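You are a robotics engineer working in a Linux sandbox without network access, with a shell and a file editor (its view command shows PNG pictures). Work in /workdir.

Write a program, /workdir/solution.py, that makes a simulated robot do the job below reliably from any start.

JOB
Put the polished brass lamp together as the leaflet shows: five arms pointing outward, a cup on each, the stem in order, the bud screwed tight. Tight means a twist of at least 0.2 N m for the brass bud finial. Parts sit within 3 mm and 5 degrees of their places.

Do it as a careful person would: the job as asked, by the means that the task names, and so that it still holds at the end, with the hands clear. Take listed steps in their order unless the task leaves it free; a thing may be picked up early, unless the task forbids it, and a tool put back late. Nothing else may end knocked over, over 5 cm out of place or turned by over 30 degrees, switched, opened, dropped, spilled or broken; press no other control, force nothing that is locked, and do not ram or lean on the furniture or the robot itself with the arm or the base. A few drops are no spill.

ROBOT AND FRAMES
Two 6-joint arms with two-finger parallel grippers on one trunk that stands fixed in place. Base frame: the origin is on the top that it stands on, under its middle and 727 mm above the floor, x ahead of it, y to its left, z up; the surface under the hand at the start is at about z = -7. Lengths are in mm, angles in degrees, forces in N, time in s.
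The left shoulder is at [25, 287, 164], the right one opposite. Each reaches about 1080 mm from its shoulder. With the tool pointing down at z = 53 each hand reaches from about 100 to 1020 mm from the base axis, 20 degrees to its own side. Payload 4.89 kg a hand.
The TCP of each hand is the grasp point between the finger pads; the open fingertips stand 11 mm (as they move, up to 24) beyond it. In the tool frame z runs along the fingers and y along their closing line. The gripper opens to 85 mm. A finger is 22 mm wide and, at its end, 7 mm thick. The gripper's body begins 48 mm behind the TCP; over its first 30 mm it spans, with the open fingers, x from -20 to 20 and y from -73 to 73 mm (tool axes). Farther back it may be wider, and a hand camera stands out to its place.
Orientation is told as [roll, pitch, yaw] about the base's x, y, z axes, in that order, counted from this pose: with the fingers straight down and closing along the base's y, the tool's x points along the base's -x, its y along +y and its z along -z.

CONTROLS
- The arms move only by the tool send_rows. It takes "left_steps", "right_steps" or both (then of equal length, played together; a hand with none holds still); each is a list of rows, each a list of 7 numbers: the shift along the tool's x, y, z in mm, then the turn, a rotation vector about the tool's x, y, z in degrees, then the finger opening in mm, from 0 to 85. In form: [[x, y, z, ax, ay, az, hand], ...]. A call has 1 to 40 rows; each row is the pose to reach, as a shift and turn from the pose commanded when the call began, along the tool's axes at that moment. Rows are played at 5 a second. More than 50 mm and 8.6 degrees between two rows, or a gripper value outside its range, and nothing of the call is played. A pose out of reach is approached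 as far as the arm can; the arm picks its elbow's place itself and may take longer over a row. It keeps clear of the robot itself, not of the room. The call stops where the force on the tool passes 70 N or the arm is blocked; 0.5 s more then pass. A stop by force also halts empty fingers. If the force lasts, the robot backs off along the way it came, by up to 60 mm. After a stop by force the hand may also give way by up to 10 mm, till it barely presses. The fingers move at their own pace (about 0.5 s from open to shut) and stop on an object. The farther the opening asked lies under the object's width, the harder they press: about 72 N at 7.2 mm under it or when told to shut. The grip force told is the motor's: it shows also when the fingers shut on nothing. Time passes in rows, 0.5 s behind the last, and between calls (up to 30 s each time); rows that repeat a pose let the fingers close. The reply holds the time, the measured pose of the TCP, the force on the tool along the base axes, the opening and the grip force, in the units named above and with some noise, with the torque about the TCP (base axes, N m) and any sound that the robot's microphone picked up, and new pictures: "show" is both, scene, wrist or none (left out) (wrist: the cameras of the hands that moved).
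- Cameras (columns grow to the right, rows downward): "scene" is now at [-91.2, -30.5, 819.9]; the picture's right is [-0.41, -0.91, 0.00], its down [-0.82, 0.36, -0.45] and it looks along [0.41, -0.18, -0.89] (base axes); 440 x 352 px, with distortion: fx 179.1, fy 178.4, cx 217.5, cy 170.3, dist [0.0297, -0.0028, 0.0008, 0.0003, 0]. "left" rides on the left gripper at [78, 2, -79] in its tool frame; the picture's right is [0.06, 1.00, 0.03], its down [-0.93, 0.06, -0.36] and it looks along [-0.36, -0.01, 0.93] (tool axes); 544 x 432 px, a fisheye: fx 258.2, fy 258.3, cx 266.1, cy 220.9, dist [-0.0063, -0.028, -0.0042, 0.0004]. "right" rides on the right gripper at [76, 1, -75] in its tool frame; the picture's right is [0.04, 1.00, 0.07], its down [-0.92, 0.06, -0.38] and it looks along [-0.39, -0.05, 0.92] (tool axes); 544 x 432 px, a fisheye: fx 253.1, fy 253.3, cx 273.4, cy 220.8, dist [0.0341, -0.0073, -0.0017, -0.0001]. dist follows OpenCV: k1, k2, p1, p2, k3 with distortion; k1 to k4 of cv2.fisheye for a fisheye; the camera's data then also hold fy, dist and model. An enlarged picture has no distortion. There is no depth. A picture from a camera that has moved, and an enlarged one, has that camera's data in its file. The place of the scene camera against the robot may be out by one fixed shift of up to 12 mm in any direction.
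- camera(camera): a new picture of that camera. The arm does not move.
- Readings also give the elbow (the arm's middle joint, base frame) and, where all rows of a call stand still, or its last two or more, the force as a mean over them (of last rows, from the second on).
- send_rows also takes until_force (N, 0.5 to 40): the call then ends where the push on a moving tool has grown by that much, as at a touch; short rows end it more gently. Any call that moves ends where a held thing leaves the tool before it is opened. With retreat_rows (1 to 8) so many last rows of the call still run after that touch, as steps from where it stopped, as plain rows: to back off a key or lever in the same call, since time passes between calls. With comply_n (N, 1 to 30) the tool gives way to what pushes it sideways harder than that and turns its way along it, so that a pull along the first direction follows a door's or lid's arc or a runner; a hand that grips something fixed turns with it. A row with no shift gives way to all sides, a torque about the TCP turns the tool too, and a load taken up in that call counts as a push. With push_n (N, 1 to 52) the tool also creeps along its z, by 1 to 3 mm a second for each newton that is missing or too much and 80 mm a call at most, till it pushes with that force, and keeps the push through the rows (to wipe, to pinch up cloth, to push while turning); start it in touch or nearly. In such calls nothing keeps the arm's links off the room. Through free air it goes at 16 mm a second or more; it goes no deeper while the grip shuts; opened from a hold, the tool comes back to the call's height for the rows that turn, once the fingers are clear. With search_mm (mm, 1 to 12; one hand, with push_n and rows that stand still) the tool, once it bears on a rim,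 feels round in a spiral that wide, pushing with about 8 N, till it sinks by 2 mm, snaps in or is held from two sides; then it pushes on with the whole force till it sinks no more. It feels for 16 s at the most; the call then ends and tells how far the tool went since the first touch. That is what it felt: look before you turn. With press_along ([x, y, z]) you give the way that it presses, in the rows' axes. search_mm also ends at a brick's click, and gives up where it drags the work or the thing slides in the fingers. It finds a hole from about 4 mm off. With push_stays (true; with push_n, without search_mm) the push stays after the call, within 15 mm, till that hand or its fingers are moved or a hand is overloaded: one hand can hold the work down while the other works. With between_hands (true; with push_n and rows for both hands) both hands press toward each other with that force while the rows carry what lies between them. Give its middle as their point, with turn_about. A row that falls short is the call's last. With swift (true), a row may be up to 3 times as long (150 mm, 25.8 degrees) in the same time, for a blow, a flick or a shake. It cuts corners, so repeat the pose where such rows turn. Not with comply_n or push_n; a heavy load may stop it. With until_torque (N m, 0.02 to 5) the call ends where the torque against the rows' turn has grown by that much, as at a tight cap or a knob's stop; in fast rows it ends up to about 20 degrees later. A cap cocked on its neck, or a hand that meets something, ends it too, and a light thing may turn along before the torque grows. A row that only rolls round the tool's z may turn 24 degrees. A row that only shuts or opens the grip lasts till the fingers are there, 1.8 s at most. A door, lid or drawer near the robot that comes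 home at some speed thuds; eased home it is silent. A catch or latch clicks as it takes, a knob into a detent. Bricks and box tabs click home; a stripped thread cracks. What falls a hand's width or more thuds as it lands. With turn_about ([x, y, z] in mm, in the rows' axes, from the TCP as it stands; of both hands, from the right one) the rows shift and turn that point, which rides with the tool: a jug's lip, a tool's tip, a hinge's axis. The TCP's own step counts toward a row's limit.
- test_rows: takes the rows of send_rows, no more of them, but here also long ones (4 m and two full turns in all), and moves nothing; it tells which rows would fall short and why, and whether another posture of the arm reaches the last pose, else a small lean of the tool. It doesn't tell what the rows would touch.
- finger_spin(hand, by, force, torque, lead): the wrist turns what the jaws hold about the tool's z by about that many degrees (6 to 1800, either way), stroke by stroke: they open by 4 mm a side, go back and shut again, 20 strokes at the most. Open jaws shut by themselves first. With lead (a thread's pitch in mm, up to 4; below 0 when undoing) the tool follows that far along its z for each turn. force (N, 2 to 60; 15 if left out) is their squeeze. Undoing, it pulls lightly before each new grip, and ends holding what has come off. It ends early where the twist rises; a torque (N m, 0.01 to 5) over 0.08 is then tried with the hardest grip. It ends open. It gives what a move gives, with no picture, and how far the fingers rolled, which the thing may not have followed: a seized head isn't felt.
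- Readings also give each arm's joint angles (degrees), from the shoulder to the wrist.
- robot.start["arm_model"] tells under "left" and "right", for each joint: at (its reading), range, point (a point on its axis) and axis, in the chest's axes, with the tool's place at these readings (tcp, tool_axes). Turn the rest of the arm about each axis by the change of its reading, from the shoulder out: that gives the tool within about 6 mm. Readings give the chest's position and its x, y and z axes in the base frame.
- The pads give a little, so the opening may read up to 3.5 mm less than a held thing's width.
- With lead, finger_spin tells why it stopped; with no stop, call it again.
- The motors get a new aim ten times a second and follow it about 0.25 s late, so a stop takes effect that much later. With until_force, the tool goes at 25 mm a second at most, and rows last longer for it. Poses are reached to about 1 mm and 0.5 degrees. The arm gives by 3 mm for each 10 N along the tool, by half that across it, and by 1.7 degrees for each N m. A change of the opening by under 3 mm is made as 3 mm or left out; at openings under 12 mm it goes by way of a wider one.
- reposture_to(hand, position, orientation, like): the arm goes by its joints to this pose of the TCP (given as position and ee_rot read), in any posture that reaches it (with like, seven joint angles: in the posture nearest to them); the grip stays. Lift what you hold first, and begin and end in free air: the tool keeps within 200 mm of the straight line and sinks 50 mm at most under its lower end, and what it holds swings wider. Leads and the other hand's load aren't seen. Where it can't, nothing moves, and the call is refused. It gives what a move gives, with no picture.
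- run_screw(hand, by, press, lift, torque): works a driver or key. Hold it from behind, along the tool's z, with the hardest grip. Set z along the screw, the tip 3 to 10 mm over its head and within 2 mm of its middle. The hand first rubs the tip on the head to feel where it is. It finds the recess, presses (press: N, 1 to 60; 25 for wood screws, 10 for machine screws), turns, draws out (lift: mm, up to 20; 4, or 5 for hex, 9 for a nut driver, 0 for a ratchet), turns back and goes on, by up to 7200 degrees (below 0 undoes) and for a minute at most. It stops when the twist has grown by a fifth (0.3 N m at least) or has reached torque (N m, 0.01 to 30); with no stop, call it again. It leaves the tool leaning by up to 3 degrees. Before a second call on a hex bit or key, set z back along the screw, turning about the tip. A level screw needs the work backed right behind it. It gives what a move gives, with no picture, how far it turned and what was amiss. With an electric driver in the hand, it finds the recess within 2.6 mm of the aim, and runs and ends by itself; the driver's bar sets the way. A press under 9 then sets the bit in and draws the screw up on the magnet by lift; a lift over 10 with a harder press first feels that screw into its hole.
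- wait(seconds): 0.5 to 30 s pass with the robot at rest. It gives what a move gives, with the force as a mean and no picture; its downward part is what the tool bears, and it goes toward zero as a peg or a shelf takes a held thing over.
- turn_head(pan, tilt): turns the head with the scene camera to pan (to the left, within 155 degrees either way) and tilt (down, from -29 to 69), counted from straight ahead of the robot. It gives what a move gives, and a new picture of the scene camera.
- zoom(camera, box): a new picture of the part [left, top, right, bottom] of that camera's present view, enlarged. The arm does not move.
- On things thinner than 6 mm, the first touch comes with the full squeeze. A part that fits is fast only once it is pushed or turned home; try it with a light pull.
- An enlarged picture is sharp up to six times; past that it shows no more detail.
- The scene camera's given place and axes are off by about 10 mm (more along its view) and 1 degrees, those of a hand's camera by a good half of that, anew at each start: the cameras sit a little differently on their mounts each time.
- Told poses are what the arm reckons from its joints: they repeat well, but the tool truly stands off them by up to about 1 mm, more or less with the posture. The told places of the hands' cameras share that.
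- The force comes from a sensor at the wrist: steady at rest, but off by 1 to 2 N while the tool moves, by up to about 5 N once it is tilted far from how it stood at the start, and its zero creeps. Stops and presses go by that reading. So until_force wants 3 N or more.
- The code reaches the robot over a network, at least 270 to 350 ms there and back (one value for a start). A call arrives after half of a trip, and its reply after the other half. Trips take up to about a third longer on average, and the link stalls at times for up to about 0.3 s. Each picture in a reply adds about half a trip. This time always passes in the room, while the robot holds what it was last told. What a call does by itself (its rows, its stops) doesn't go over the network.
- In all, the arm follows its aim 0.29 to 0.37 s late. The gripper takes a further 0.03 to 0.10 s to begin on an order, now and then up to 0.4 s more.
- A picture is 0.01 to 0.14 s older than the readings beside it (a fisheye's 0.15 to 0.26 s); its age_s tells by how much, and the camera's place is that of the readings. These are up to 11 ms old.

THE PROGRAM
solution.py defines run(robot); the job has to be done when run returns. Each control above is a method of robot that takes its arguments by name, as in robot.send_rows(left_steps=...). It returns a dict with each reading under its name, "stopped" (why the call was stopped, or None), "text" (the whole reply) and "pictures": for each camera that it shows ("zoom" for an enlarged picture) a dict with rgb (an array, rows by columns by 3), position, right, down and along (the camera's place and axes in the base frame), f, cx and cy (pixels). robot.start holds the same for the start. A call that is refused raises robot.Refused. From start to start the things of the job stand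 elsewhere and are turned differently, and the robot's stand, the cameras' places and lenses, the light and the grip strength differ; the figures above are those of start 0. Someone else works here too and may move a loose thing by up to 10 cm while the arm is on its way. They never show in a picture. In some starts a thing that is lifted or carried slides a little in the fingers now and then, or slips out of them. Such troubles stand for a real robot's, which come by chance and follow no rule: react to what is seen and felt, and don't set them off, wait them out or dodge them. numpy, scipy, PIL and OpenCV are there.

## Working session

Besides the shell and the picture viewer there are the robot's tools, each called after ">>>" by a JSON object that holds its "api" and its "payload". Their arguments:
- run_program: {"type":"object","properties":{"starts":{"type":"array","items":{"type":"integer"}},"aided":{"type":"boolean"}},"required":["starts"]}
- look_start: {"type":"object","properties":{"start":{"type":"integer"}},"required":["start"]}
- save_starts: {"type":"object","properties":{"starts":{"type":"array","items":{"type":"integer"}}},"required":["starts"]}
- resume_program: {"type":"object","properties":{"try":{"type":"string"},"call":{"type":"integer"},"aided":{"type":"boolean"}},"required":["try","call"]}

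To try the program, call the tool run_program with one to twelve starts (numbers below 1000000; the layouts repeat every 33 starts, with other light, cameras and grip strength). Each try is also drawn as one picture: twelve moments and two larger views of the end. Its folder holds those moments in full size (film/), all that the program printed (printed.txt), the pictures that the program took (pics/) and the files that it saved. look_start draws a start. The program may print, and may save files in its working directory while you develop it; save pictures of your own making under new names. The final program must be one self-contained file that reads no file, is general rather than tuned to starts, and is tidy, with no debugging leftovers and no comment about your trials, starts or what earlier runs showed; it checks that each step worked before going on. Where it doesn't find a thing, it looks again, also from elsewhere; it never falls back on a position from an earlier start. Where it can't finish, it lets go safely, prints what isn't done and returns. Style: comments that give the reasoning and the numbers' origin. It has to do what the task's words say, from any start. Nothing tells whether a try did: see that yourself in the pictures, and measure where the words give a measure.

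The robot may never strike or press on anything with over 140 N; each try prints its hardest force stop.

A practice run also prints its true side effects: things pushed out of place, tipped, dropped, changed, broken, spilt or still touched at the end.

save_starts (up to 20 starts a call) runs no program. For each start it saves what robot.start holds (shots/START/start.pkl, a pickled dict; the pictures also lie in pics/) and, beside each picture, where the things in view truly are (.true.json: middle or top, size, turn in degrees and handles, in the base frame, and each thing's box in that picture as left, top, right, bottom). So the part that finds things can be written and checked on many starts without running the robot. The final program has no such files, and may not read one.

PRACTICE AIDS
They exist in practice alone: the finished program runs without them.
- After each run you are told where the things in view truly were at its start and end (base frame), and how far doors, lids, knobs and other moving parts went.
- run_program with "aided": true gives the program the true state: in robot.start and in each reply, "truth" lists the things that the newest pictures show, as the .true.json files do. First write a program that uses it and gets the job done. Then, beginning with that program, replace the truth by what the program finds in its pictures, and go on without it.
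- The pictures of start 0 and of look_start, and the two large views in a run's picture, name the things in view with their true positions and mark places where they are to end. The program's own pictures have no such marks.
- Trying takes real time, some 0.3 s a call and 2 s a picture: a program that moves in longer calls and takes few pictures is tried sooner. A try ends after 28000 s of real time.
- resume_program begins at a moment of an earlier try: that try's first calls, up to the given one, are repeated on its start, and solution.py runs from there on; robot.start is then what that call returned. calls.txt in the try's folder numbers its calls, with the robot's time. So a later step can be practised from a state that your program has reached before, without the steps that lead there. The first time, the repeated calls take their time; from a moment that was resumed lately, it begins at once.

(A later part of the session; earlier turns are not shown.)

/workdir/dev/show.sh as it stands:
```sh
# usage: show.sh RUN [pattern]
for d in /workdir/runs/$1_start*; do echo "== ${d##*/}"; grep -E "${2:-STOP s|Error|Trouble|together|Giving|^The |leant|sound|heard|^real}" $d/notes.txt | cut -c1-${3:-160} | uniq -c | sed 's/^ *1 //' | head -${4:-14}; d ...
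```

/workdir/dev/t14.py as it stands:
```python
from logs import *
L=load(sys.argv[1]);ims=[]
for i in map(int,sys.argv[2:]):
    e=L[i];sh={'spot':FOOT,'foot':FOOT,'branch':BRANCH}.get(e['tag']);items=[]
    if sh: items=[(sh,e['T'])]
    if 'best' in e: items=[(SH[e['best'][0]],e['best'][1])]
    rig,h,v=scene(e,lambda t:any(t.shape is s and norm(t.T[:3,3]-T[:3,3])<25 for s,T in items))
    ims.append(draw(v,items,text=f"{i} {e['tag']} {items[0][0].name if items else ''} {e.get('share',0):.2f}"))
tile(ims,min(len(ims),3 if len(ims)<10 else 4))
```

>>> {"api": "run_program", "payload": {"starts": [3301,3302,3304,3305,3308,3310,3311,3313,3314,3316,3317,3319]}}

```text
start 3301: the program ran to its end; ended at 1264 s after 432 calls; force stops 0; side effects: none; picture: runs/042_start3301/film.png
truly, at the start (base frame, mm): branch lamp foot middle [235.0, -19.0, 140.0], turned -75.0 degrees; brass lamp arm middle [197.0, 221.0, 44.0], turned 98.0 degrees; brass lamp arm middle [252.0, 229.0, 44.0], turned 98.0 degrees; brass lamp arm middle [307.0, 237.0, 44.0], turned 98.0 degrees; brass lamp arm middle [363.0, 245.0, 44.0], turned 98.0 degrees; brass lamp arm middle [418.0, 253.0, 44.0], turned 98.0 degrees; small oil cup middle [98.0, 286.0, 11.0], turned 32.0 degrees; small oil cup middle [262.0, -335.0, 20.0], turned 30.0 degrees; small oil cup middle [396.0, 412.0, 20.0], turned 56.0 degrees; small oil cup middle [241.0, 442.0, 14.0], turned 119.0 degrees; small oil cup middle [383.0, 338.0, 20.0], turned -146.0 degrees; brass bell piece middle [288.0, 328.0, 20.0], turned 160.0 degrees; brass ball piece middle [365.0, 135.0, 21.0], turned 49.0 degrees; brass column middle [164.0, -129.0, 13.0], turned 98.0 degrees; large oil bowl middle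 [414.0, -237.0, 24.0], turned 22.0 degrees; brass collar middle [515.0, -224.0, 15.0], turned -91.0 degrees
truly, at the end (base frame, mm): branch lamp foot middle [237.0, -19.0, 140.0], turned -76.0 degrees; brass lamp arm middle [232.0, -89.0, 109.0], turned -94.0 degrees; brass lamp arm middle [301.0, -45.0, 109.0], turned -22.0 degrees; brass lamp arm middle [169.0, -36.0, 109.0], turned -166.0 degrees; brass lamp arm middle [281.0, 34.0, 109.0], turned 50.0 degrees; brass lamp arm middle [200.0, 40.0, 109.0], turned 122.0 degrees; small oil cup middle [304.0, 61.0, 135.0], turned 142.0 degrees; small oil cup middle [134.0, -46.0, 135.0], turned 131.0 degrees; small oil cup middle [335.0, -59.0, 135.0], turned -55.0 degrees; small oil cup middle [181.0, 70.0, 135.0], turned -139.0 degrees; small oil cup middle [230.0, -124.0, 135.0], turned -177.0 degrees; brass bell piece middle [237.0, -20.0, 118.0], turned 115.0 degrees; brass ball piece middle [237.0, -20.0, 145.0], turned 62.0 degrees; brass column middle [237.0, -20.0, 185.0], turned 48.0 degrees; large oil bowl middle [237.0, -20.0, 228.0], turned 59.0 degrees; brass collar middle [237.0, -20.0, 253.0], turned -44.0 degrees

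start 3302: the program ran to its end; ended at 1158 s after 408 calls; force stops 0; side effects: none; picture: runs/042_start3302/film.png
truly, at the start (base frame, mm): branch lamp foot middle [325.0, -5.0, 142.0], turned -80.0 degrees; brass lamp arm middle [192.0, 222.0, 46.0], turned 92.0 degrees; brass lamp arm middle [248.0, 224.0, 46.0], turned 92.0 degrees; brass lamp arm middle [304.0, 227.0, 46.0], turned 92.0 degrees; brass lamp arm middle [360.0, 229.0, 46.0], turned 92.0 degrees; brass lamp arm middle [415.0, 231.0, 46.0], turned 92.0 degrees; small oil cup middle [75.0, 297.0, 12.0], turned 157.0 degrees; small oil cup middle [193.0, -368.0, 21.0], turned 28.0 degrees; small oil cup middle [326.0, 403.0, 21.0], turned 21.0 degrees; small oil cup middle [412.0, 386.0, 21.0], turned 26.0 degrees; small oil cup middle [285.0, 304.0, 21.0], turned -112.0 degrees; brass bell piece middle [355.0, 140.0, 21.0], turned 52.0 degrees; brass ball piece middle [206.0, 98.0, 22.0], turned 131.0 degrees; brass column middle [317.0, -259.0, 34.0], turned 131.0 degrees; large oil bowl middle [420.0, -350.0, 25.0], turned -98.0 degrees; brass collar middle [197.0, 1.0, 16.0], turned -13.0 degrees
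truly, at the end (base frame, mm): branch lamp foot middle [325.0, -5.0, 142.0], turned -80.0 degrees; brass lamp arm middle [293.0, 56.0, 110.0], turned 118.0 degrees; brass lamp arm middle [256.0, -17.0, 110.0], turned -170.0 degrees; brass lamp arm middle [315.0, -74.0, 110.0], turned -98.0 degrees; brass lamp arm middle [387.0, -36.0, 110.0], turned -26.0 degrees; brass lamp arm middle [373.0, 44.0, 110.0], turned 46.0 degrees; small oil cup middle [276.0, 88.0, 137.0], turned -85.0 degrees; small oil cup middle [398.0, 70.0, 137.0], turned 4.0 degrees; small oil cup middle [420.0, -52.0, 137.0], turned -125.0 degrees; small oil cup middle [310.0, -109.0, 137.0], turned -22.0 degrees; small oil cup middle [221.0, -23.0, 137.0], turned 108.0 degrees; brass bell piece middle [325.0, -5.0, 119.0], turned -122.0 degrees; brass ball piece middle [325.0, -6.0, 146.0], turned -175.0 degrees; large oil bowl middle [325.0, -5.0, 229.0], turned -73.0 degrees; brass collar middle [324.0, -5.0, 254.0], turned 152.0 degrees; brass bud finial middle [325.0, -5.0, 294.0], turned -74.0 degrees

start 3304: the program ran to its end; ended at 1141 s after 413 calls; force stops 0; side effects: none; picture: runs/042_start3304/film.png
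truly, at the start (base frame, mm): branch lamp foot middle [222.0, -45.0, 134.0], turned 41.0 degrees; brass lamp arm middle [186.0, 134.0, 37.0], turned 94.0 degrees; brass lamp arm middle [242.0, 138.0, 38.0], turned 94.0 degrees; brass lamp arm middle [298.0, 142.0, 38.0], turned 94.0 degrees; brass lamp arm middle [354.0, 146.0, 38.0], turned 94.0 degrees; brass lamp arm middle [410.0, 150.0, 38.0], turned 94.0 degrees; small oil cup middle [224.0, -406.0, 14.0], turned 120.0 degrees; small oil cup middle [377.0, -267.0, 14.0], turned -70.0 degrees; small oil cup middle [379.0, 323.0, 14.0], turned -12.0 degrees; small oil cup middle [303.0, 248.0, 14.0], turned 55.0 degrees; small oil cup middle [409.0, 237.0, 14.0], turned -164.0 degrees; brass bell piece middle [153.0, 279.0, 14.0], turned 139.0 degrees; brass ball piece middle [311.0, 308.0, 15.0], turned -84.0 degrees; brass column middle [139.0, -311.0, 7.0], turned -86.0 degrees; large oil bowl middle [471.0, -437.0, 18.0], turned 2.0 degrees; brass collar middle [252.0, -298.0, 9.0], turned 114.0 degrees
truly, at the end (base frame, mm): branch lamp foot middle [223.0, -45.0, 134.0], turned 41.0 degrees; brass lamp arm middle [187.0, -104.0, 102.0], turned -121.0 degrees; brass lamp arm middle [268.0, -97.0, 102.0], turned -49.0 degrees; brass lamp arm middle [155.0, -29.0, 102.0], turned 167.0 degrees; brass lamp arm middle [286.0, -17.0, 102.0], turned 23.0 degrees; brass lamp arm middle [217.0, 25.0, 102.0], turned 95.0 degrees; small oil cup middle [214.0, 60.0, 129.0], turned -150.0 degrees; small oil cup middle [292.0, -124.0, 129.0], turned 31.0 degrees; small oil cup middle [120.0, -21.0, 129.0], turned -157.0 degrees; small oil cup middle [320.0, -3.0, 129.0], turned 45.0 degrees; small oil cup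 middle [168.0, -135.0, 129.0], turned 125.0 degrees; brass bell piece middle [222.0, -45.0, 111.0], turned -65.0 degrees; brass ball piece middle [223.0, -44.0, 138.0], turned 46.0 degrees; large oil bowl middle [222.0, -45.0, 221.0], turned 62.0 degrees; brass collar middle [222.0, -44.0, 246.0], turned 108.0 degrees; brass bud finial middle [223.0, -45.0, 286.0], turned 68.0 degrees

start 3305: the program ran to its end; ended at 1101 s after 393 calls; force stops 0; side effects: none; picture: runs/042_start3305/film.png
truly, at the start (base frame, mm): branch lamp foot middle [251.0, -73.0, 135.0], turned -41.0 degrees; brass lamp arm middle [159.0, 163.0, 40.0], turned 98.0 degrees; brass lamp arm middle [214.0, 171.0, 39.0], turned 98.0 degrees; brass lamp arm middle [270.0, 179.0, 40.0], turned 98.0 degrees; brass lamp arm middle [325.0, 187.0, 39.0], turned 98.0 degrees; brass lamp arm middle [380.0, 195.0, 39.0], turned 98.0 degrees; small oil cup middle [109.0, 283.0, 15.0], turned 141.0 degrees; small oil cup middle [400.0, -92.0, 15.0], turned 154.0 degrees; small oil cup middle [278.0, 342.0, 15.0], turned -3.0 degrees; small oil cup middle [245.0, 68.0, 15.0], turned 95.0 degrees; small oil cup middle [337.0, 324.0, 15.0], turned -80.0 degrees; brass bell piece middle [198.0, 292.0, 15.0], turned -21.0 degrees; brass ball piece middle [228.0, -288.0, 16.0], turned 59.0 degrees; brass column middle [396.0, -421.0, 28.0], turned -54.0 degrees; large oil bowl middle [410.0, -340.0, 19.0], turned -115.0 degrees; brass collar middle [487.0, -322.0, 10.0], turned -4.0 degrees
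truly, at the end (base frame, mm): branch lamp foot middle [251.0, -73.0, 135.0], turned -41.0 degrees; brass lamp arm middle [319.0, -57.0, 104.0], turned 13.0 degrees; brass lamp arm middle [287.0, -132.0, 104.0], turned -59.0 degrees; brass lamp arm middle [205.0, -125.0, 104.0], turned -131.0 degrees; brass lamp arm middle [188.0, -45.0, 104.0], turned 157.0 degrees; brass lamp arm middle [258.0, -3.0, 104.0], turned 85.0 degrees; small oil cup middle [155.0, -31.0, 130.0], turned 17.0 degrees; small oil cup middle [306.0, -164.0, 130.0], turned 124.0 degrees; small oil cup middle [355.0, -49.0, 130.0], turned 33.0 degrees; small oil cup middle [261.0, 33.0, 130.0], turned 19.0 degrees; small oil cup middle [182.0, -152.0, 130.0], turned -32.0 degrees; brass bell piece middle [252.0, -73.0, 113.0], turned -18.0 degrees; brass ball piece middle [251.0, -73.0, 140.0], turned 91.0 degrees; brass column middle [251.0, -73.0, 180.0], turned -11.0 degrees; large oil bowl middle [252.0, -73.0, 223.0], turned -73.0 degrees; brass collar middle [252.0, -73.0, 248.0], turned 48.0 degrees

start 3308: the program ran to its end; ended at 1282 s after 457 calls; force stops 0; side effects: none; picture: runs/042_start3308/film.png
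truly, at the start (base frame, mm): branch lamp foot middle [357.0, -38.0, 137.0], turned -174.0 degrees; brass lamp arm middle [195.0, 92.0, 41.0], turned 102.0 degrees; brass lamp arm middle [250.0, 103.0, 41.0], turned 102.0 degrees; brass lamp arm middle [305.0, 114.0, 41.0], turned 102.0 degrees; brass lamp arm middle [359.0, 126.0, 41.0], turned 102.0 degrees; brass lamp arm middle [414.0, 137.0, 41.0], turned 102.0 degrees; small oil cup middle [48.0, 203.0, 8.0], turned -95.0 degrees; small oil cup middle [417.0, -175.0, 17.0], turned -38.0 degrees; small oil cup middle [355.0, 280.0, 17.0], turned -60.0 degrees; small oil cup middle [368.0, 206.0, 17.0], turned -33.0 degrees; small oil cup middle [199.0, 0.0, 17.0], turned 91.0 degrees; brass bell piece middle [311.0, -439.0, 17.0], turned -16.0 degrees; brass ball piece middle [210.0, 231.0, 18.0], turned 21.0 degrees; brass column middle [343.0, -368.0, 30.0], turned 104.0 degrees; large oil bowl middle [233.0, -275.0, 21.0], turned 157.0 degrees; brass collar middle [409.0, -495.0, 12.0], turned 124.0 degrees
truly, at the end (base frame, mm): branch lamp foot middle [357.0, -38.0, 137.0], turned -174.0 degrees; brass lamp arm middle [349.0, 31.0, 105.0], turned 96.0 degrees; brass lamp arm middle [420.0, -10.0, 105.0], turned 24.0 degrees; brass lamp arm middle [404.0, -90.0, 105.0], turned -48.0 degrees; brass lamp arm middle [323.0, -99.0, 105.0], turned -120.0 degrees; brass lamp arm middle [289.0, -25.0, 105.0], turned 168.0 degrees; small oil cup middle [254.0, -17.0, 132.0], turned 174.0 degrees; small oil cup middle [428.0, -116.0, 132.0], turned -35.0 degrees; small oil cup middle [453.0, 5.0, 132.0], turned 76.0 degrees; small oil cup middle [305.0, -130.0, 132.0], turned 78.0 degrees; small oil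 cup middle [345.0, 67.0, 132.0], turned -171.0 degrees; brass bell piece middle [357.0, -39.0, 115.0], turned -162.0 degrees; brass ball piece middle [356.0, -38.0, 142.0], turned -175.0 degrees; brass column middle [356.0, -38.0, 182.0], turned 148.0 degrees; large oil bowl middle [357.0, -39.0, 224.0], turned 175.0 degrees; brass collar middle [357.0, -39.0, 249.0], turned -163.0 degrees

start 3310: the program ran to its end; ended at 1270 s after 448 calls; force stops 0; side effects: none; picture: runs/042_start3310/film.png
truly, at the start (base frame, mm): branch lamp foot middle [314.0, -47.0, 135.0], turned 161.0 degrees; brass lamp arm middle [190.0, 146.0, 39.0], turned 92.0 degrees; brass lamp arm middle [246.0, 148.0, 39.0], turned 92.0 degrees; brass lamp arm middle [302.0, 150.0, 39.0], turned 92.0 degrees; brass lamp arm middle [358.0, 152.0, 39.0], turned 92.0 degrees; brass lamp arm middle [414.0, 154.0, 39.0], turned 92.0 degrees; small oil cup middle [42.0, 227.0, 5.0], turned -58.0 degrees; small oil cup middle [227.0, 321.0, 14.0], turned -75.0 degrees; small oil cup middle [299.0, 283.0, 14.0], turned -145.0 degrees; small oil cup middle [206.0, -474.0, 14.0], turned 147.0 degrees; small oil cup middle [413.0, 236.0, 14.0], turned -79.0 degrees; brass bell piece middle [428.0, -155.0, 14.0], turned -7.0 degrees; brass ball piece middle [178.0, 14.0, 15.0], turned -79.0 degrees; brass column middle [396.0, -464.0, 27.0], turned 115.0 degrees; large oil bowl middle [466.0, -337.0, 18.0], turned -74.0 degrees; brass collar middle [322.0, -500.0, 5.0], turned 134.0 degrees
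truly, at the end (base frame, mm): branch lamp foot middle [314.0, -47.0, 134.0], turned 161.0 degrees; brass lamp arm middle [337.0, 19.0, 103.0], turned 71.0 degrees; brass lamp arm middle [384.0, -48.0, 103.0], turned -1.0 degrees; brass lamp arm middle [334.0, -113.0, 103.0], turned -73.0 degrees; brass lamp arm middle [257.0, -86.0, 103.0], turned -145.0 degrees; brass lamp arm middle [259.0, -4.0, 103.0], turned 143.0 degrees; small oil cup middle [231.0, 17.0, 130.0], turned -99.0 degrees; small oil cup middle [227.0, -107.0, 130.0], turned 180.0 degrees; small oil cup middle [420.0, -49.0, 130.0], turned 44.0 degrees; small oil cup middle [349.0, 52.0, 130.0], turned 127.0 degrees; small oil cup middle [344.0, -148.0, 130.0], turned 168.0 degrees; brass bell piece middle [314.0, -47.0, 112.0], turned 2.0 degrees; brass ball piece middle [314.0, -47.0, 139.0], turned -10.0 degrees; brass column middle [314.0, -46.0, 179.0], turned -177.0 degrees; large oil bowl middle [315.0, -47.0, 222.0], turned -46.0 degrees; brass collar middle [314.0, -47.0, 247.0], turned -79.0 degrees

start 3311: the program ran to its end; ended at 1224 s after 428 calls; force stops 0; side effects: none; picture: runs/042_start3311/film.png
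truly, at the start (base frame, mm): branch lamp foot middle [483.0, 484.0, 140.0], turned -130.0 degrees; brass lamp arm middle [456.0, 658.0, 44.0], turned 60.0 degrees; brass lamp arm middle [504.0, 630.0, 44.0], turned 60.0 degrees; brass lamp arm middle [552.0, 602.0, 44.0], turned 60.0 degrees; brass lamp arm middle [601.0, 574.0, 44.0], turned 60.0 degrees; brass lamp arm middle [649.0, 546.0, 44.0], turned 60.0 degrees; small oil cup middle [341.0, 827.0, 10.0], turned -40.0 degrees; small oil cup middle [592.0, 753.0, 19.0], turned 33.0 degrees; small oil cup middle [730.0, 673.0, 19.0], turned 157.0 degrees; small oil cup middle [239.0, 239.0, 19.0], turned 141.0 degrees; small oil cup middle [579.0, 698.0, 19.0], turned 5.0 degrees; brass bell piece middle [390.0, 592.0, 19.0], turned 82.0 degrees; brass ball piece middle [590.0, 440.0, 20.0], turned -85.0 degrees; brass column middle [327.0, 154.0, 32.0], turned -61.0 degrees; large oil bowl middle [416.0, 95.0, 23.0], turned 172.0 degrees; brass collar middle [285.0, 415.0, 14.0], turned 167.0 degrees
truly, at the end (base frame, mm): branch lamp foot middle [483.0, 484.0, 140.0], turned -130.0 degrees; brass lamp arm middle [553.0, 479.0, 108.0], turned -4.0 degrees; brass lamp arm middle [500.0, 417.0, 108.0], turned -76.0 degrees; brass lamp arm middle [424.0, 448.0, 108.0], turned -148.0 degrees; brass lamp arm middle [430.0, 529.0, 108.0], turned 140.0 degrees; brass lamp arm middle [510.0, 549.0, 108.0], turned 68.0 degrees; small oil cup middle [523.0, 582.0, 134.0], turned -35.0 degrees; small oil cup middle [394.0, 429.0, 135.0], turned 151.0 degrees; small oil cup middle [403.0, 552.0, 135.0], turned 17.0 degrees; small oil cup middle [589.0, 477.0, 135.0], turned 177.0 degrees; small oil cup middle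 [509.0, 382.0, 135.0], turned 40.0 degrees; brass bell piece middle [483.0, 484.0, 117.0], turned 159.0 degrees; brass ball piece middle [484.0, 484.0, 144.0], turned 71.0 degrees; brass column middle [484.0, 484.0, 184.0], turned -5.0 degrees; large oil bowl middle [484.0, 484.0, 227.0], turned -132.0 degrees; brass bud finial middle [483.0, 484.0, 292.0], turned -23.0 degrees

start 3313: the program ran to its end; ended at 1304 s after 534 calls; force stops 0; side effects: none; picture: runs/042_start3313/film.png
truly, at the start (base frame, mm): branch lamp foot middle [289.0, 57.0, 134.0], turned 9.0 degrees; brass lamp arm middle [256.0, 317.0, 38.0], turned 82.0 degrees; brass lamp arm middle [311.0, 309.0, 38.0], turned 82.0 degrees; brass lamp arm middle [367.0, 301.0, 38.0], turned 82.0 degrees; brass lamp arm middle [422.0, 293.0, 38.0], turned 82.0 degrees; brass lamp arm middle [477.0, 285.0, 39.0], turned 82.0 degrees; small oil cup middle [211.0, 439.0, 7.0], turned -76.0 degrees; small oil cup middle [429.0, 414.0, 14.0], turned -93.0 degrees; small oil cup middle [414.0, 457.0, 14.0], turned -173.0 degrees; small oil cup middle [309.0, 208.0, 14.0], turned 83.0 degrees; small oil cup middle [481.0, 47.0, 14.0], turned -179.0 degrees; brass bell piece middle [159.0, -297.0, 14.0], turned -174.0 degrees; brass ball piece middle [488.0, 393.0, 15.0], turned -56.0 degrees; brass column middle [260.0, -248.0, 27.0], turned 82.0 degrees; large oil bowl middle [416.0, -218.0, 18.0], turned 10.0 degrees; brass collar middle [329.0, -97.0, 9.0], turned -149.0 degrees
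truly, at the end (base frame, mm): branch lamp foot middle [289.0, 57.0, 134.0], turned 9.0 degrees; brass lamp arm middle [358.0, 46.0, 102.0], turned -9.0 degrees; brass lamp arm middle [300.0, -12.0, 102.0], turned -81.0 degrees; brass lamp arm middle [227.0, 25.0, 102.0], turned -153.0 degrees; brass lamp arm middle [240.0, 106.0, 102.0], turned 135.0 degrees; brass lamp arm middle [321.0, 119.0, 102.0], turned 63.0 degrees; small oil cup middle [336.0, 151.0, 129.0], turned -74.0 degrees; small oil cup middle [194.0, 9.0, 129.0], turned 167.0 degrees; small oil cup middle [394.0, 41.0, 129.0], turned 138.0 degrees; small oil cup middle [215.0, 132.0, 129.0], turned 148.0 degrees; small oil cup middle [306.0, -48.0, 129.0], turned -159.0 degrees; brass bell piece middle [290.0, 57.0, 112.0], turned 59.0 degrees; brass ball piece middle [290.0, 57.0, 139.0], turned -158.0 degrees; brass column middle [290.0, 57.0, 179.0], turned 65.0 degrees; large oil bowl middle [290.0, 57.0, 222.0], turned 21.0 degrees; brass collar middle [290.0, 57.0, 247.0], turned -138.0 degrees

start 3314: the program ran to its end; ended at 1147 s after 410 calls; force stops 0; side effects: none; picture: runs/042_start3314/film.png
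truly, at the start (base frame, mm): branch lamp foot middle [359.0, -160.0, 139.0], turned -74.0 degrees; brass lamp arm middle [220.0, 62.0, 43.0], turned 98.0 degrees; brass lamp arm middle [276.0, 70.0, 42.0], turned 98.0 degrees; brass lamp arm middle [331.0, 77.0, 43.0], turned 98.0 degrees; brass lamp arm middle [386.0, 85.0, 43.0], turned 98.0 degrees; brass lamp arm middle [442.0, 93.0, 43.0], turned 98.0 degrees; small oil cup middle [104.0, 146.0, 10.0], turned -121.0 degrees; small oil cup middle [158.0, 76.0, 12.0], turned -152.0 degrees; small oil cup middle [317.0, 187.0, 19.0], turned -9.0 degrees; small oil cup middle [381.0, 204.0, 19.0], turned 8.0 degrees; small oil cup middle [450.0, -75.0, 19.0], turned -36.0 degrees; brass bell piece middle [198.0, -447.0, 10.0], turned -147.0 degrees; brass ball piece middle [442.0, 237.0, 20.0], turned -12.0 degrees; brass column middle [371.0, -471.0, 32.0], turned 134.0 degrees; large oil bowl middle [242.0, -330.0, 23.0], turned 65.0 degrees; brass collar middle [369.0, -55.0, 14.0], turned -23.0 degrees
truly, at the end (base frame, mm): branch lamp foot middle [359.0, -160.0, 139.0], turned -74.0 degrees; brass lamp arm middle [402.0, -105.0, 107.0], turned 52.0 degrees; brass lamp arm middle [425.0, -184.0, 107.0], turned -20.0 degrees; brass lamp arm middle [357.0, -230.0, 107.0], turned -92.0 degrees; brass lamp arm middle [292.0, -180.0, 107.0], turned -164.0 degrees; brass lamp arm middle [319.0, -103.0, 107.0], turned 124.0 degrees; small oil cup middle [258.0, -190.0, 134.0], turned 46.0 degrees; small oil cup middle [299.0, -73.0, 133.0], turned 0.0 degrees; small oil cup middle [458.0, -195.0, 133.0], turned 2.0 degrees; small oil cup middle [356.0, -266.0, 133.0], turned 117.0 degrees; small oil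 cup middle [424.0, -76.0, 133.0], turned 48.0 degrees; brass bell piece middle [359.0, -160.0, 116.0], turned -79.0 degrees; brass ball piece middle [358.0, -160.0, 143.0], turned 144.0 degrees; large oil bowl middle [358.0, -160.0, 226.0], turned 180.0 degrees; brass collar middle [359.0, -160.0, 251.0], turned -53.0 degrees; brass bud finial middle [359.0, -160.0, 291.0], turned 143.0 degrees

start 3316: the program ran to its end; ended at 1101 s after 477 calls; force stops 0; side effects: none; picture: runs/042_start3316/film.png
truly, at the start (base frame, mm): branch lamp foot middle [312.0, -58.0, 137.0], turned -66.0 degrees; brass lamp arm middle [171.0, 86.0, 41.0], turned 102.0 degrees; brass lamp arm middle [226.0, 98.0, 41.0], turned 102.0 degrees; brass lamp arm middle [280.0, 110.0, 41.0], turned 102.0 degrees; brass lamp arm middle [335.0, 122.0, 41.0], turned 102.0 degrees; brass lamp arm middle [390.0, 134.0, 41.0], turned 102.0 degrees; small oil cup middle [80.0, 218.0, 10.0], turned 171.0 degrees; small oil cup middle [204.0, 211.0, 17.0], turned 118.0 degrees; small oil cup middle [374.0, 303.0, 17.0], turned -131.0 degrees; small oil cup middle [287.0, 276.0, 17.0], turned -149.0 degrees; small oil cup middle [460.0, -230.0, 17.0], turned -9.0 degrees; brass bell piece middle [251.0, -380.0, 17.0], turned -152.0 degrees; brass ball piece middle [322.0, 204.0, 18.0], turned 34.0 degrees; brass column middle [329.0, -436.0, 30.0], turned 117.0 degrees; large oil bowl middle [364.0, -502.0, 21.0], turned -167.0 degrees; brass collar middle [343.0, -235.0, 12.0], turned 135.0 degrees
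truly, at the end (base frame, mm): branch lamp foot middle [312.0, -58.0, 137.0], turned -67.0 degrees; brass lamp arm middle [347.0, 3.0, 105.0], turned 60.0 degrees; brass lamp arm middle [380.0, -72.0, 105.0], turned -13.0 degrees; brass lamp arm middle [318.0, -127.0, 105.0], turned -85.0 degrees; brass lamp arm middle [248.0, -85.0, 105.0], turned -157.0 degrees; brass lamp arm middle [266.0, -6.0, 105.0], turned 132.0 degrees; small oil cup middle [80.0, 218.0, 10.0], turned 171.0 degrees; small oil cup middle [204.0, 212.0, 17.0], turned 118.0 degrees; small oil cup middle [374.0, 303.0, 17.0], turned -131.0 degrees; small oil cup middle [288.0, 276.0, 17.0], turned -149.0 degrees; small oil cup middle [460.0, -230.0, 17.0], turned -9.0 degrees; brass bell piece middle [312.0, -57.0, 115.0], turned 101.0 degrees; brass ball piece middle [312.0, -57.0, 142.0], turned -159.0 degrees; brass column middle [311.0, -57.0, 182.0], turned -156.0 degrees; large oil bowl middle [311.0, -57.0, 225.0], turned -90.0 degrees; brass collar middle [311.0, -57.0, 250.0], turned 169.0 degrees

start 3317: the program ran to its end; ended at 1243 s after 432 calls; force stops 0; side effects: none; picture: runs/042_start3317/film.png
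truly, at the start (base frame, mm): branch lamp foot middle [212.0, -35.0, 140.0], turned 3.0 degrees; brass lamp arm middle [181.0, 149.0, 44.0], turned 93.0 degrees; brass lamp arm middle [237.0, 152.0, 44.0], turned 93.0 degrees; brass lamp arm middle [293.0, 155.0, 44.0], turned 93.0 degrees; brass lamp arm middle [349.0, 158.0, 44.0], turned 93.0 degrees; brass lamp arm middle [405.0, 160.0, 44.0], turned 93.0 degrees; small oil cup middle [111.0, 244.0, 13.0], turned -16.0 degrees; small oil cup middle [231.0, 357.0, 13.0], turned -59.0 degrees; small oil cup middle [438.0, -57.0, 19.0], turned -73.0 degrees; small oil cup middle [342.0, 255.0, 19.0], turned 33.0 degrees; small oil cup middle [416.0, 306.0, 19.0], turned 50.0 degrees; brass bell piece middle [184.0, -531.0, 10.0], turned -81.0 degrees; brass ball piece middle [319.0, 335.0, 20.0], turned -40.0 degrees; brass column middle [123.0, -218.0, 12.0], turned 93.0 degrees; large oil bowl middle [379.0, -457.0, 23.0], turned 12.0 degrees; brass collar middle [276.0, -366.0, 14.0], turned 158.0 degrees
truly, at the end (base frame, mm): branch lamp foot middle [213.0, -35.0, 140.0], turned 3.0 degrees; brass lamp arm middle [216.0, -105.0, 108.0], turned -87.0 degrees; brass lamp arm middle [148.0, -60.0, 108.0], turned -159.0 degrees; brass lamp arm middle [280.0, -53.0, 108.0], turned -15.0 degrees; brass lamp arm middle [169.0, 19.0, 108.0], turned 129.0 degrees; brass lamp arm middle [250.0, 23.0, 108.0], turned 57.0 degrees; small oil cup middle [146.0, 46.0, 135.0], turned 125.0 degrees; small oil cup middle [269.0, 54.0, 135.0], turned 6.0 degrees; small oil cup middle [218.0, -141.0, 135.0], turned -9.0 degrees; small oil cup middle [314.0, -62.0, 135.0], turned 146.0 degrees; small oil cup middle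 [114.0, -73.0, 135.0], turned 31.0 degrees; brass bell piece middle [213.0, -35.0, 117.0], turned -94.0 degrees; brass ball piece middle [213.0, -36.0, 144.0], turned 50.0 degrees; large oil bowl middle [213.0, -36.0, 227.0], turned 72.0 degrees; brass collar middle [212.0, -35.0, 252.0], turned -177.0 degrees; brass bud finial middle [213.0, -35.0, 292.0], turned -154.0 degrees

start 3319: the program ran to its end; ended at 1449 s after 560 calls; force stops 0; side effects: none; picture: runs/042_start3319/film.png
truly, at the start (base frame, mm): branch lamp foot middle [336.0, -97.0, 140.0], turned 89.0 degrees; brass lamp arm middle [205.0, 111.0, 44.0], turned 98.0 degrees; brass lamp arm middle [260.0, 119.0, 44.0], turned 98.0 degrees; brass lamp arm middle [316.0, 128.0, 44.0], turned 98.0 degrees; brass lamp arm middle [371.0, 136.0, 44.0], turned 98.0 degrees; brass lamp arm middle [426.0, 144.0, 44.0], turned 98.0 degrees; small oil cup middle [154.0, 304.0, 13.0], turned 119.0 degrees; small oil cup middle [300.0, 287.0, 20.0], turned -96.0 degrees; small oil cup middle [396.0, 376.0, 11.0], turned -1.0 degrees; small oil cup middle [197.0, 25.0, 20.0], turned -38.0 degrees; small oil cup middle [423.0, 46.0, 20.0], turned -170.0 degrees; brass bell piece middle [225.0, -387.0, 16.0], turned 125.0 degrees; brass ball piece middle [411.0, 249.0, 21.0], turned -3.0 degrees; brass column middle [376.0, -345.0, 33.0], turned 116.0 degrees; large oil bowl middle [520.0, -451.0, 24.0], turned -123.0 degrees; brass collar middle [206.0, -234.0, 10.0], turned 168.0 degrees
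truly, at the end (base frame, mm): branch lamp foot middle [336.0, -97.0, 140.0], turned 89.0 degrees; brass lamp arm middle [281.0, -55.0, 108.0], turned 143.0 degrees; brass lamp arm middle [279.0, -137.0, 108.0], turned -145.0 degrees; brass lamp arm middle [357.0, -164.0, 108.0], turned -73.0 degrees; brass lamp arm middle [406.0, -98.0, 108.0], turned -1.0 degrees; brass lamp arm middle [359.0, -32.0, 108.0], turned 71.0 degrees; small oil cup middle [371.0, 2.0, 135.0], turned -60.0 degrees; small oil cup middle [252.0, -34.0, 135.0], turned 87.0 degrees; small oil cup middle [442.0, -99.0, 135.0], turned 112.0 degrees; small oil cup middle [250.0, -158.0, 135.0], turned 97.0 degrees; small oil cup middle [367.0, -198.0, 135.0], turned 177.0 degrees; brass bell piece middle [336.0, -98.0, 118.0], turned 82.0 degrees; brass ball piece middle [337.0, -97.0, 145.0], turned 166.0 degrees; brass column middle [336.0, -97.0, 185.0], turned 178.0 degrees; large oil bowl middle [336.0, -97.0, 228.0], turned -74.0 degrees; brass collar middle [337.0, -97.0, 253.0], turned -159.0 degrees
```

```bash
cd /workdir && sh dev/show.sh 042 "STOP s|Error|Trouble|Giving|^The |leant|sound|heard" 170 24
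```

```text
== 042_start3301
The lamp is together.
== 042_start3302
The lamp is together.
== 042_start3304
   STOP send_rows stopped in row 14 (left hand): the held thing left the tool; the commanded pose is now the measured one
Trouble: the ball slipped out of the fingers.
Trouble: the fingers shut to 0 mm, which is not the collar's width.
The lamp is together.
== 042_start3305
The lamp is together.
== 042_start3308
    heard: thud
Trouble: the cup fell off.
Trouble: the fingers shut to 0 mm, which is not the cup's width.
The lamp is together.
== 042_start3310
Trouble: the fingers shut to 0 mm, which is not the cup's width.
The lamp is together.
== 042_start3311
   STOP send_rows stopped in row 10 (left hand): the held thing left the tool; the commanded pose is now the measured one
Trouble: the ball slipped out of the fingers.
Trouble: the fingers shut to 0 mm, which is not the cup's width.
The lamp is together.
== 042_start3313
The lamp is together.
== 042_start3314
The lamp is together.
== 042_start3316
   STOP send_rows stopped in row 10 (left hand): the arm was blocked; the commanded pose is now the measured one
    the left forearm leant on something, up to 19 N
Trouble: the left arm stopped in row 10 (left hand): the arm was blocked; the commanded pose is now the measured one.
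    the left forearm leant on something, up to 5 N
   STOP send_rows stopped in row 6 (right hand): the held thing left the tool; the commanded pose is now the measured one
Trouble: the collar slipped out of the fingers.
Trouble: the bud cannot be put there as it is held.
Trouble: the bud did not screw home.
   STOP send_rows stopped in row 8 (right hand): the held thing left the tool; the commanded pose is now the measured one
Trouble: the bud slipped out of the fingers.
     11 Trouble: no loose bud can be found.
Giving up, as it failed too often. Not put on: bud, cup, cup, cup, cup, cup.
== 042_start3317
The lamp is together.
== 042_start3319
      2 Trouble: the arm cannot be put there as it is held.
   STOP send_rows stopped in row 15 (right hand): the held thing left the tool; the commanded pose is now the measured one
Trouble: the column slipped out of the fingers.
   STOP send_rows stopped in row 6 (right hand): the held thing left the tool; the commanded pose is now the measured one
Trouble: the column slipped out of the fingers.
Trouble: the cup lies otherwise than was thought.
The lamp is together.
```

```bash
cd /workdir && grep -n -E "bud|Trouble|STOP|Giving" runs/042_start3316/notes.txt | cut -c1-175 | head -50
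```

```text
24:23 72s recognise place=[221.35 -119.53 17.91] best=bud [222.2 -121.1 17.8 t88.3 h39.4] share=0.739 proof=40.5 rival=0 in_view=1 propped=False
53:   STOP send_rows stopped in row 10 (left hand): the arm was blocked; the commanded pose is now the measured one
55:Trouble: the left arm stopped in row 10 (left hand): the arm was blocked; the commanded pose is now the measured one.
127:   STOP send_rows stopped in row 6 (right hand): the held thing left the tool; the commanded pose is now the measured one
128:Trouble: the collar slipped out of the fingers.
140:133 711s pick side=right part=bud T=[201.1 -85.9 33.6 t146.7 h-59.1] out=[-29.62 49.41 87.79] cost=223 pitch=-55
141:134 717s again best=bud [222.7 -120.9 17.9 t88.4 h38.0] moved=[0.72 0.34 0.02] share=0.749 in_view=1
143:Trouble: the bud cannot be put there as it is held.
144:136 738s held best=bud [311.2 -55.8 309.6 t0.4 h117.7] moved=[-0.16 0.12 1.64] turn=[0.26 -0.43 -0.37] share=0.788 gap=[29.60]
147:   STOP finger_spin the twist at the wrist rose to the torque asked for
149:   STOP finger_spin the grip shut on nothing
151:Trouble: the bud did not screw home.
152:   STOP send_rows stopped in row 8 (right hand): the held thing left the tool; the commanded pose is now the measured one
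153:Trouble: the bud slipped out of the fingers.
170:Trouble: no loose bud can be found.
191:Trouble: no loose bud can be found.
197:Trouble: no loose bud can be found.
203:Trouble: no loose bud can be found.
209:Trouble: no loose bud can be found.
215:Trouble: no loose bud can be found.
221:Trouble: no loose bud can be found.
227:Trouble: no loose bud can be found.
233:Trouble: no loose bud can be found.
239:Trouble: no loose bud can be found.
245:Trouble: no loose bud can be found.
246:Giving up, as it failed too often. Not put on: bud, cup, cup, cup, cup, cup.
```

```bash
cd /workdir && sed -n '47,58p;125,172p' runs/042_start3316/notes.txt | cut -c1-175; awk '$2>705 && $2<850' runs/042_start3316/calls.txt | tr '\n' ';'
```

```text
46 164s side best=arm [315.2 -88.0 146.6 t0.2 h-84.3] moved=[-0.23 -0.42 -0.34] turn=[-0.06 0.05 0.02] share=0.709 n=152
47 164s held best=arm [315.3 -87.5 147.0 t0.4 h-84.4] moved=[-0.09 0.23 -0.03] turn=[0.12 0.11 0.04] share=0.588 gap=[12.00]
48 164s lamp best=foot [312.2 -56.9 3.9 t0.0 h-12.4] moved=[0.25 0.36 0.08] share=0.79 n=372
49 172s peck height=0.424 entry=17 offset=[0.00 0.00 0.00] F=[-2.50 0.50 13.40] at=[0.08 -0.27]
50 187s placed best=arm [314.8 -87.9 102.6 t2.3 h-84.0] moved=[-0.37 -1.08 -0.05] share=0.696 n=188
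51 187s pick side=right part=arm T=[232.4 69.8 67.9 t153.1 h102.6] out=[0.00 0.00 75.00] cost=250 pitch=-24
   STOP send_rows stopped in row 10 (left hand): the arm was blocked; the commanded pose is now the measured one
    the left forearm leant on something, up to 19 N
Trouble: the left arm stopped in row 10 (left hand): the arm was blocked; the commanded pose is now the measured one.
    the left forearm leant on something, up to 5 N
52 200s pick side=right part=arm T=[232.4 69.8 67.9 t153.1 h102.6] out=[0.00 0.00 75.00] cost=304 pitch=-24
53 209s again best=arm [234.0 59.5 39.0 t3.9 h102.2] moved=[-0.28 -0.06 -0.00] share=0.694 in_view=0.989
120 651s again best=collar [343.6 -234.7 3.9 t0.0 h-0.0] moved=[1.21 -0.28 0.00] share=0.858 in_view=1
121 660s gripped gap=31.6 F=[0.30 -0.20 0.60] off=[0.45 -0.13 0.24]
   STOP send_rows stopped in row 6 (right hand): the held thing left the tool; the commanded pose is now the measured one
Trouble: the collar slipped out of the fingers.
122 669s whole spot=[348.70 -242.86 11.91]
123 669s glint score=0.151 busy=0.151 yellow=0.733
124 669s recognise place=[345.20 -241.23 17.91] best=collar [344.0 -234.4 3.9 t0.0 h-0.0] share=0.835 proof=35.7 rival=0 in_view=1 propped=False
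125 669s pick side=right part=collar T=[344.0 -234.4 30.3 t180.0 h-122.1] out=[0.00 0.00 90.00] cost=98.9 pitch=0
126 676s again best=collar [343.8 -234.4 3.9 t0.0 h0.0] moved=[-0.12 -0.02 0.00] share=0.877 in_view=1
127 685s gripped gap=31.6 F=[0.20 -0.30 -0.80] off=[0.09 0.11 -0.36]
128 694s held best=collar [312.0 -57.3 299.4 t0.9 h17.9] moved=[0.75 0.07 2.55] turn=[-0.09 0.61 0.00] share=0.683 gap=[31.60]
129 697s held best=collar [312.4 -56.5 301.3 t0.6 h37.6] moved=[-0.38 0.07 0.54] turn=[0.02 -0.58 0.00] share=0.761 gap=[31.60]
130 697s lamp best=foot [312.1 -57.2 4.0 t0.0 h-12.3] moved=[-0.16 -0.27 0.00] share=0.799 n=268
131 705s peck height=0.338 entry=28.6 offset=[0.00 0.00 0.00] F=[-0.70 -1.40 10.30] at=[0.43 0.21]
132 711s placed best=collar [312.3 -56.7 241.9 t0.3 h-12.3] moved=[0.17 0.50 -0.10] share=0.756 n=78
133 711s pick side=right part=bud T=[201.1 -85.9 33.6 t146.7 h-59.1] out=[-29.62 49.41 87.79] cost=223 pitch=-55
134 717s again best=bud [222.7 -120.9 17.9 t88.4 h38.0] moved=[0.72 0.34 0.02] share=0.749 in_view=1
135 726s gripped gap=29.6 F=[0.80 0.10 0.20] off=[0.25 0.07 -0.14]
Trouble: the bud cannot be put there as it is held.
136 738s held best=bud [311.2 -55.8 309.6 t0.4 h117.7] moved=[-0.16 0.12 1.64] turn=[0.26 -0.43 -0.37] share=0.788 gap=[29.60]
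137 738s lamp best=foot [312.5 -56.9 4.0 t0.0 h-12.3] moved=[0.38 0.26 0.01] share=0.733 n=62
138 745s peck height=0.713 entry=5.8 offset=[0.00 0.00 0.00] F=[-2.50 0.20 16.20] at=[0.08 -0.16]
   STOP finger_spin the twist at the wrist rose to the torque asked for
139 759s spin sunk=-0.3 off=[0.00 -0.10] rolled=0 gap=[44.00]
   STOP finger_spin the grip shut on nothing
140 778s spin sunk=5.2 off=[5.70 -8.20] rolled=-8 gap=[0.00]
Trouble: the bud did not screw home.
   STOP send_rows stopped in row 8 (right hand): the held thing left the tool; the commanded pose is now the measured one
Trouble: the bud slipped out of the fingers.
141 790s whole spot=[361.78 -117.05 11.91]
142 796s whole spot=[227.31 -64.91 11.91]
143 804s whole spot=[303.20 -130.03 11.91]
144 807s whole spot=[272.90 6.65 11.91]
145 810s whole spot=[303.29 54.36 11.91]
146 813s whole spot=[342.34 63.02 11.91]
147 816s whole spot=[264.24 45.70 11.91]
148 819s whole spot=[383.51 -30.28 11.91]
149 822s whole spot=[225.19 37.04 11.91]
150 825s whole spot=[294.63 93.41 11.91]
151 828s whole spot=[381.40 71.67 11.91]
152 832s whole spot=[236.06 80.42 11.91]
153 836s whole spot=[186.14 28.39 11.91]
154 839s whole spot=[353.21 106.40 11.91]
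155 843s whole spot=[461.52 -197.36 11.91]
156 846s whole spot=[49.36 -186.31 11.91]
Trouble: no loose bud can be found.
157 856s whole spot=[374.67 -360.01 11.91]
158 860s whole spot=[238.27 162.86 11.91]
281 705.1 s send_rows;282 706.5 s send_rows;283 708.0 s send_rows;284 711.4 s send_rows;285 711.8 s zoom;286 715.1 s send_rows;287 717.3 s send_rows;288 717.7 s zoom;289 719.4 s send_rows;290 724.6 s send_rows;291 726.1 s send_rows;292 731.5 s send_rows;293 735.0 s send_rows;294 737.7 s send_rows;295 738.1 s zoom;296 738.9 s zoom;297 741.0 s send_rows;298 743.8 s send_rows;299 745.2 s send_rows;300 746.6 s send_rows;301 758.9 s finger_spin;302 761.6 s send_rows;303 778.0 s finger_spin;304 779.3 s send_rows;305 782.0 s send_rows;306 785.9 s wait;307 788.5 s send_rows;308 790.1 s send_rows;309 790.5 s camera;310 794.0 s send_rows;311 796.4 s send_rows;312 796.8 s camera;313 800.7 s send_rows;314 803.7 s send_rows;315 804.0 s camera;316 807.2 s send_rows;317 807.6 s camera;318 810.5 s send_rows;319 810.8 s camera;320 812.9 s send_rows;321 813.2 s camera;322 816.0 s send_rows;323 816.4 s camera;324 818.9 s send_rows;325 819.3 s camera;326 821.8 s send_rows;327 822.1 s camera;328 825.0 s send_rows;329 825.3 s camera;330 828.2 s send_rows;331 828.5 s camera;332 832.1 s send_rows;333 832.5 s camera;334 835.9 s send_rows;335 836.3 s camera;336 839.1 s send_rows;337 839.5 s camera;338 842.7 s send_rows;339 843.0 s camera;340 846.0 s send_rows;341 846.3 s camera;
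```

```bash
cd /workdir && python3 dev/t14.py 042_start3316 132 134 136 137 141 2>&1 | tail -3; ls runs/042_start3316/film
```

```text
00_0s.png
01_36s.png
02_73s.png
03_128s.png
04_187s.png
05_264s.png
06_330s.png
07_471s.png
08_653s.png
09_819s.png
10_958s.png
11_1101s.png
```

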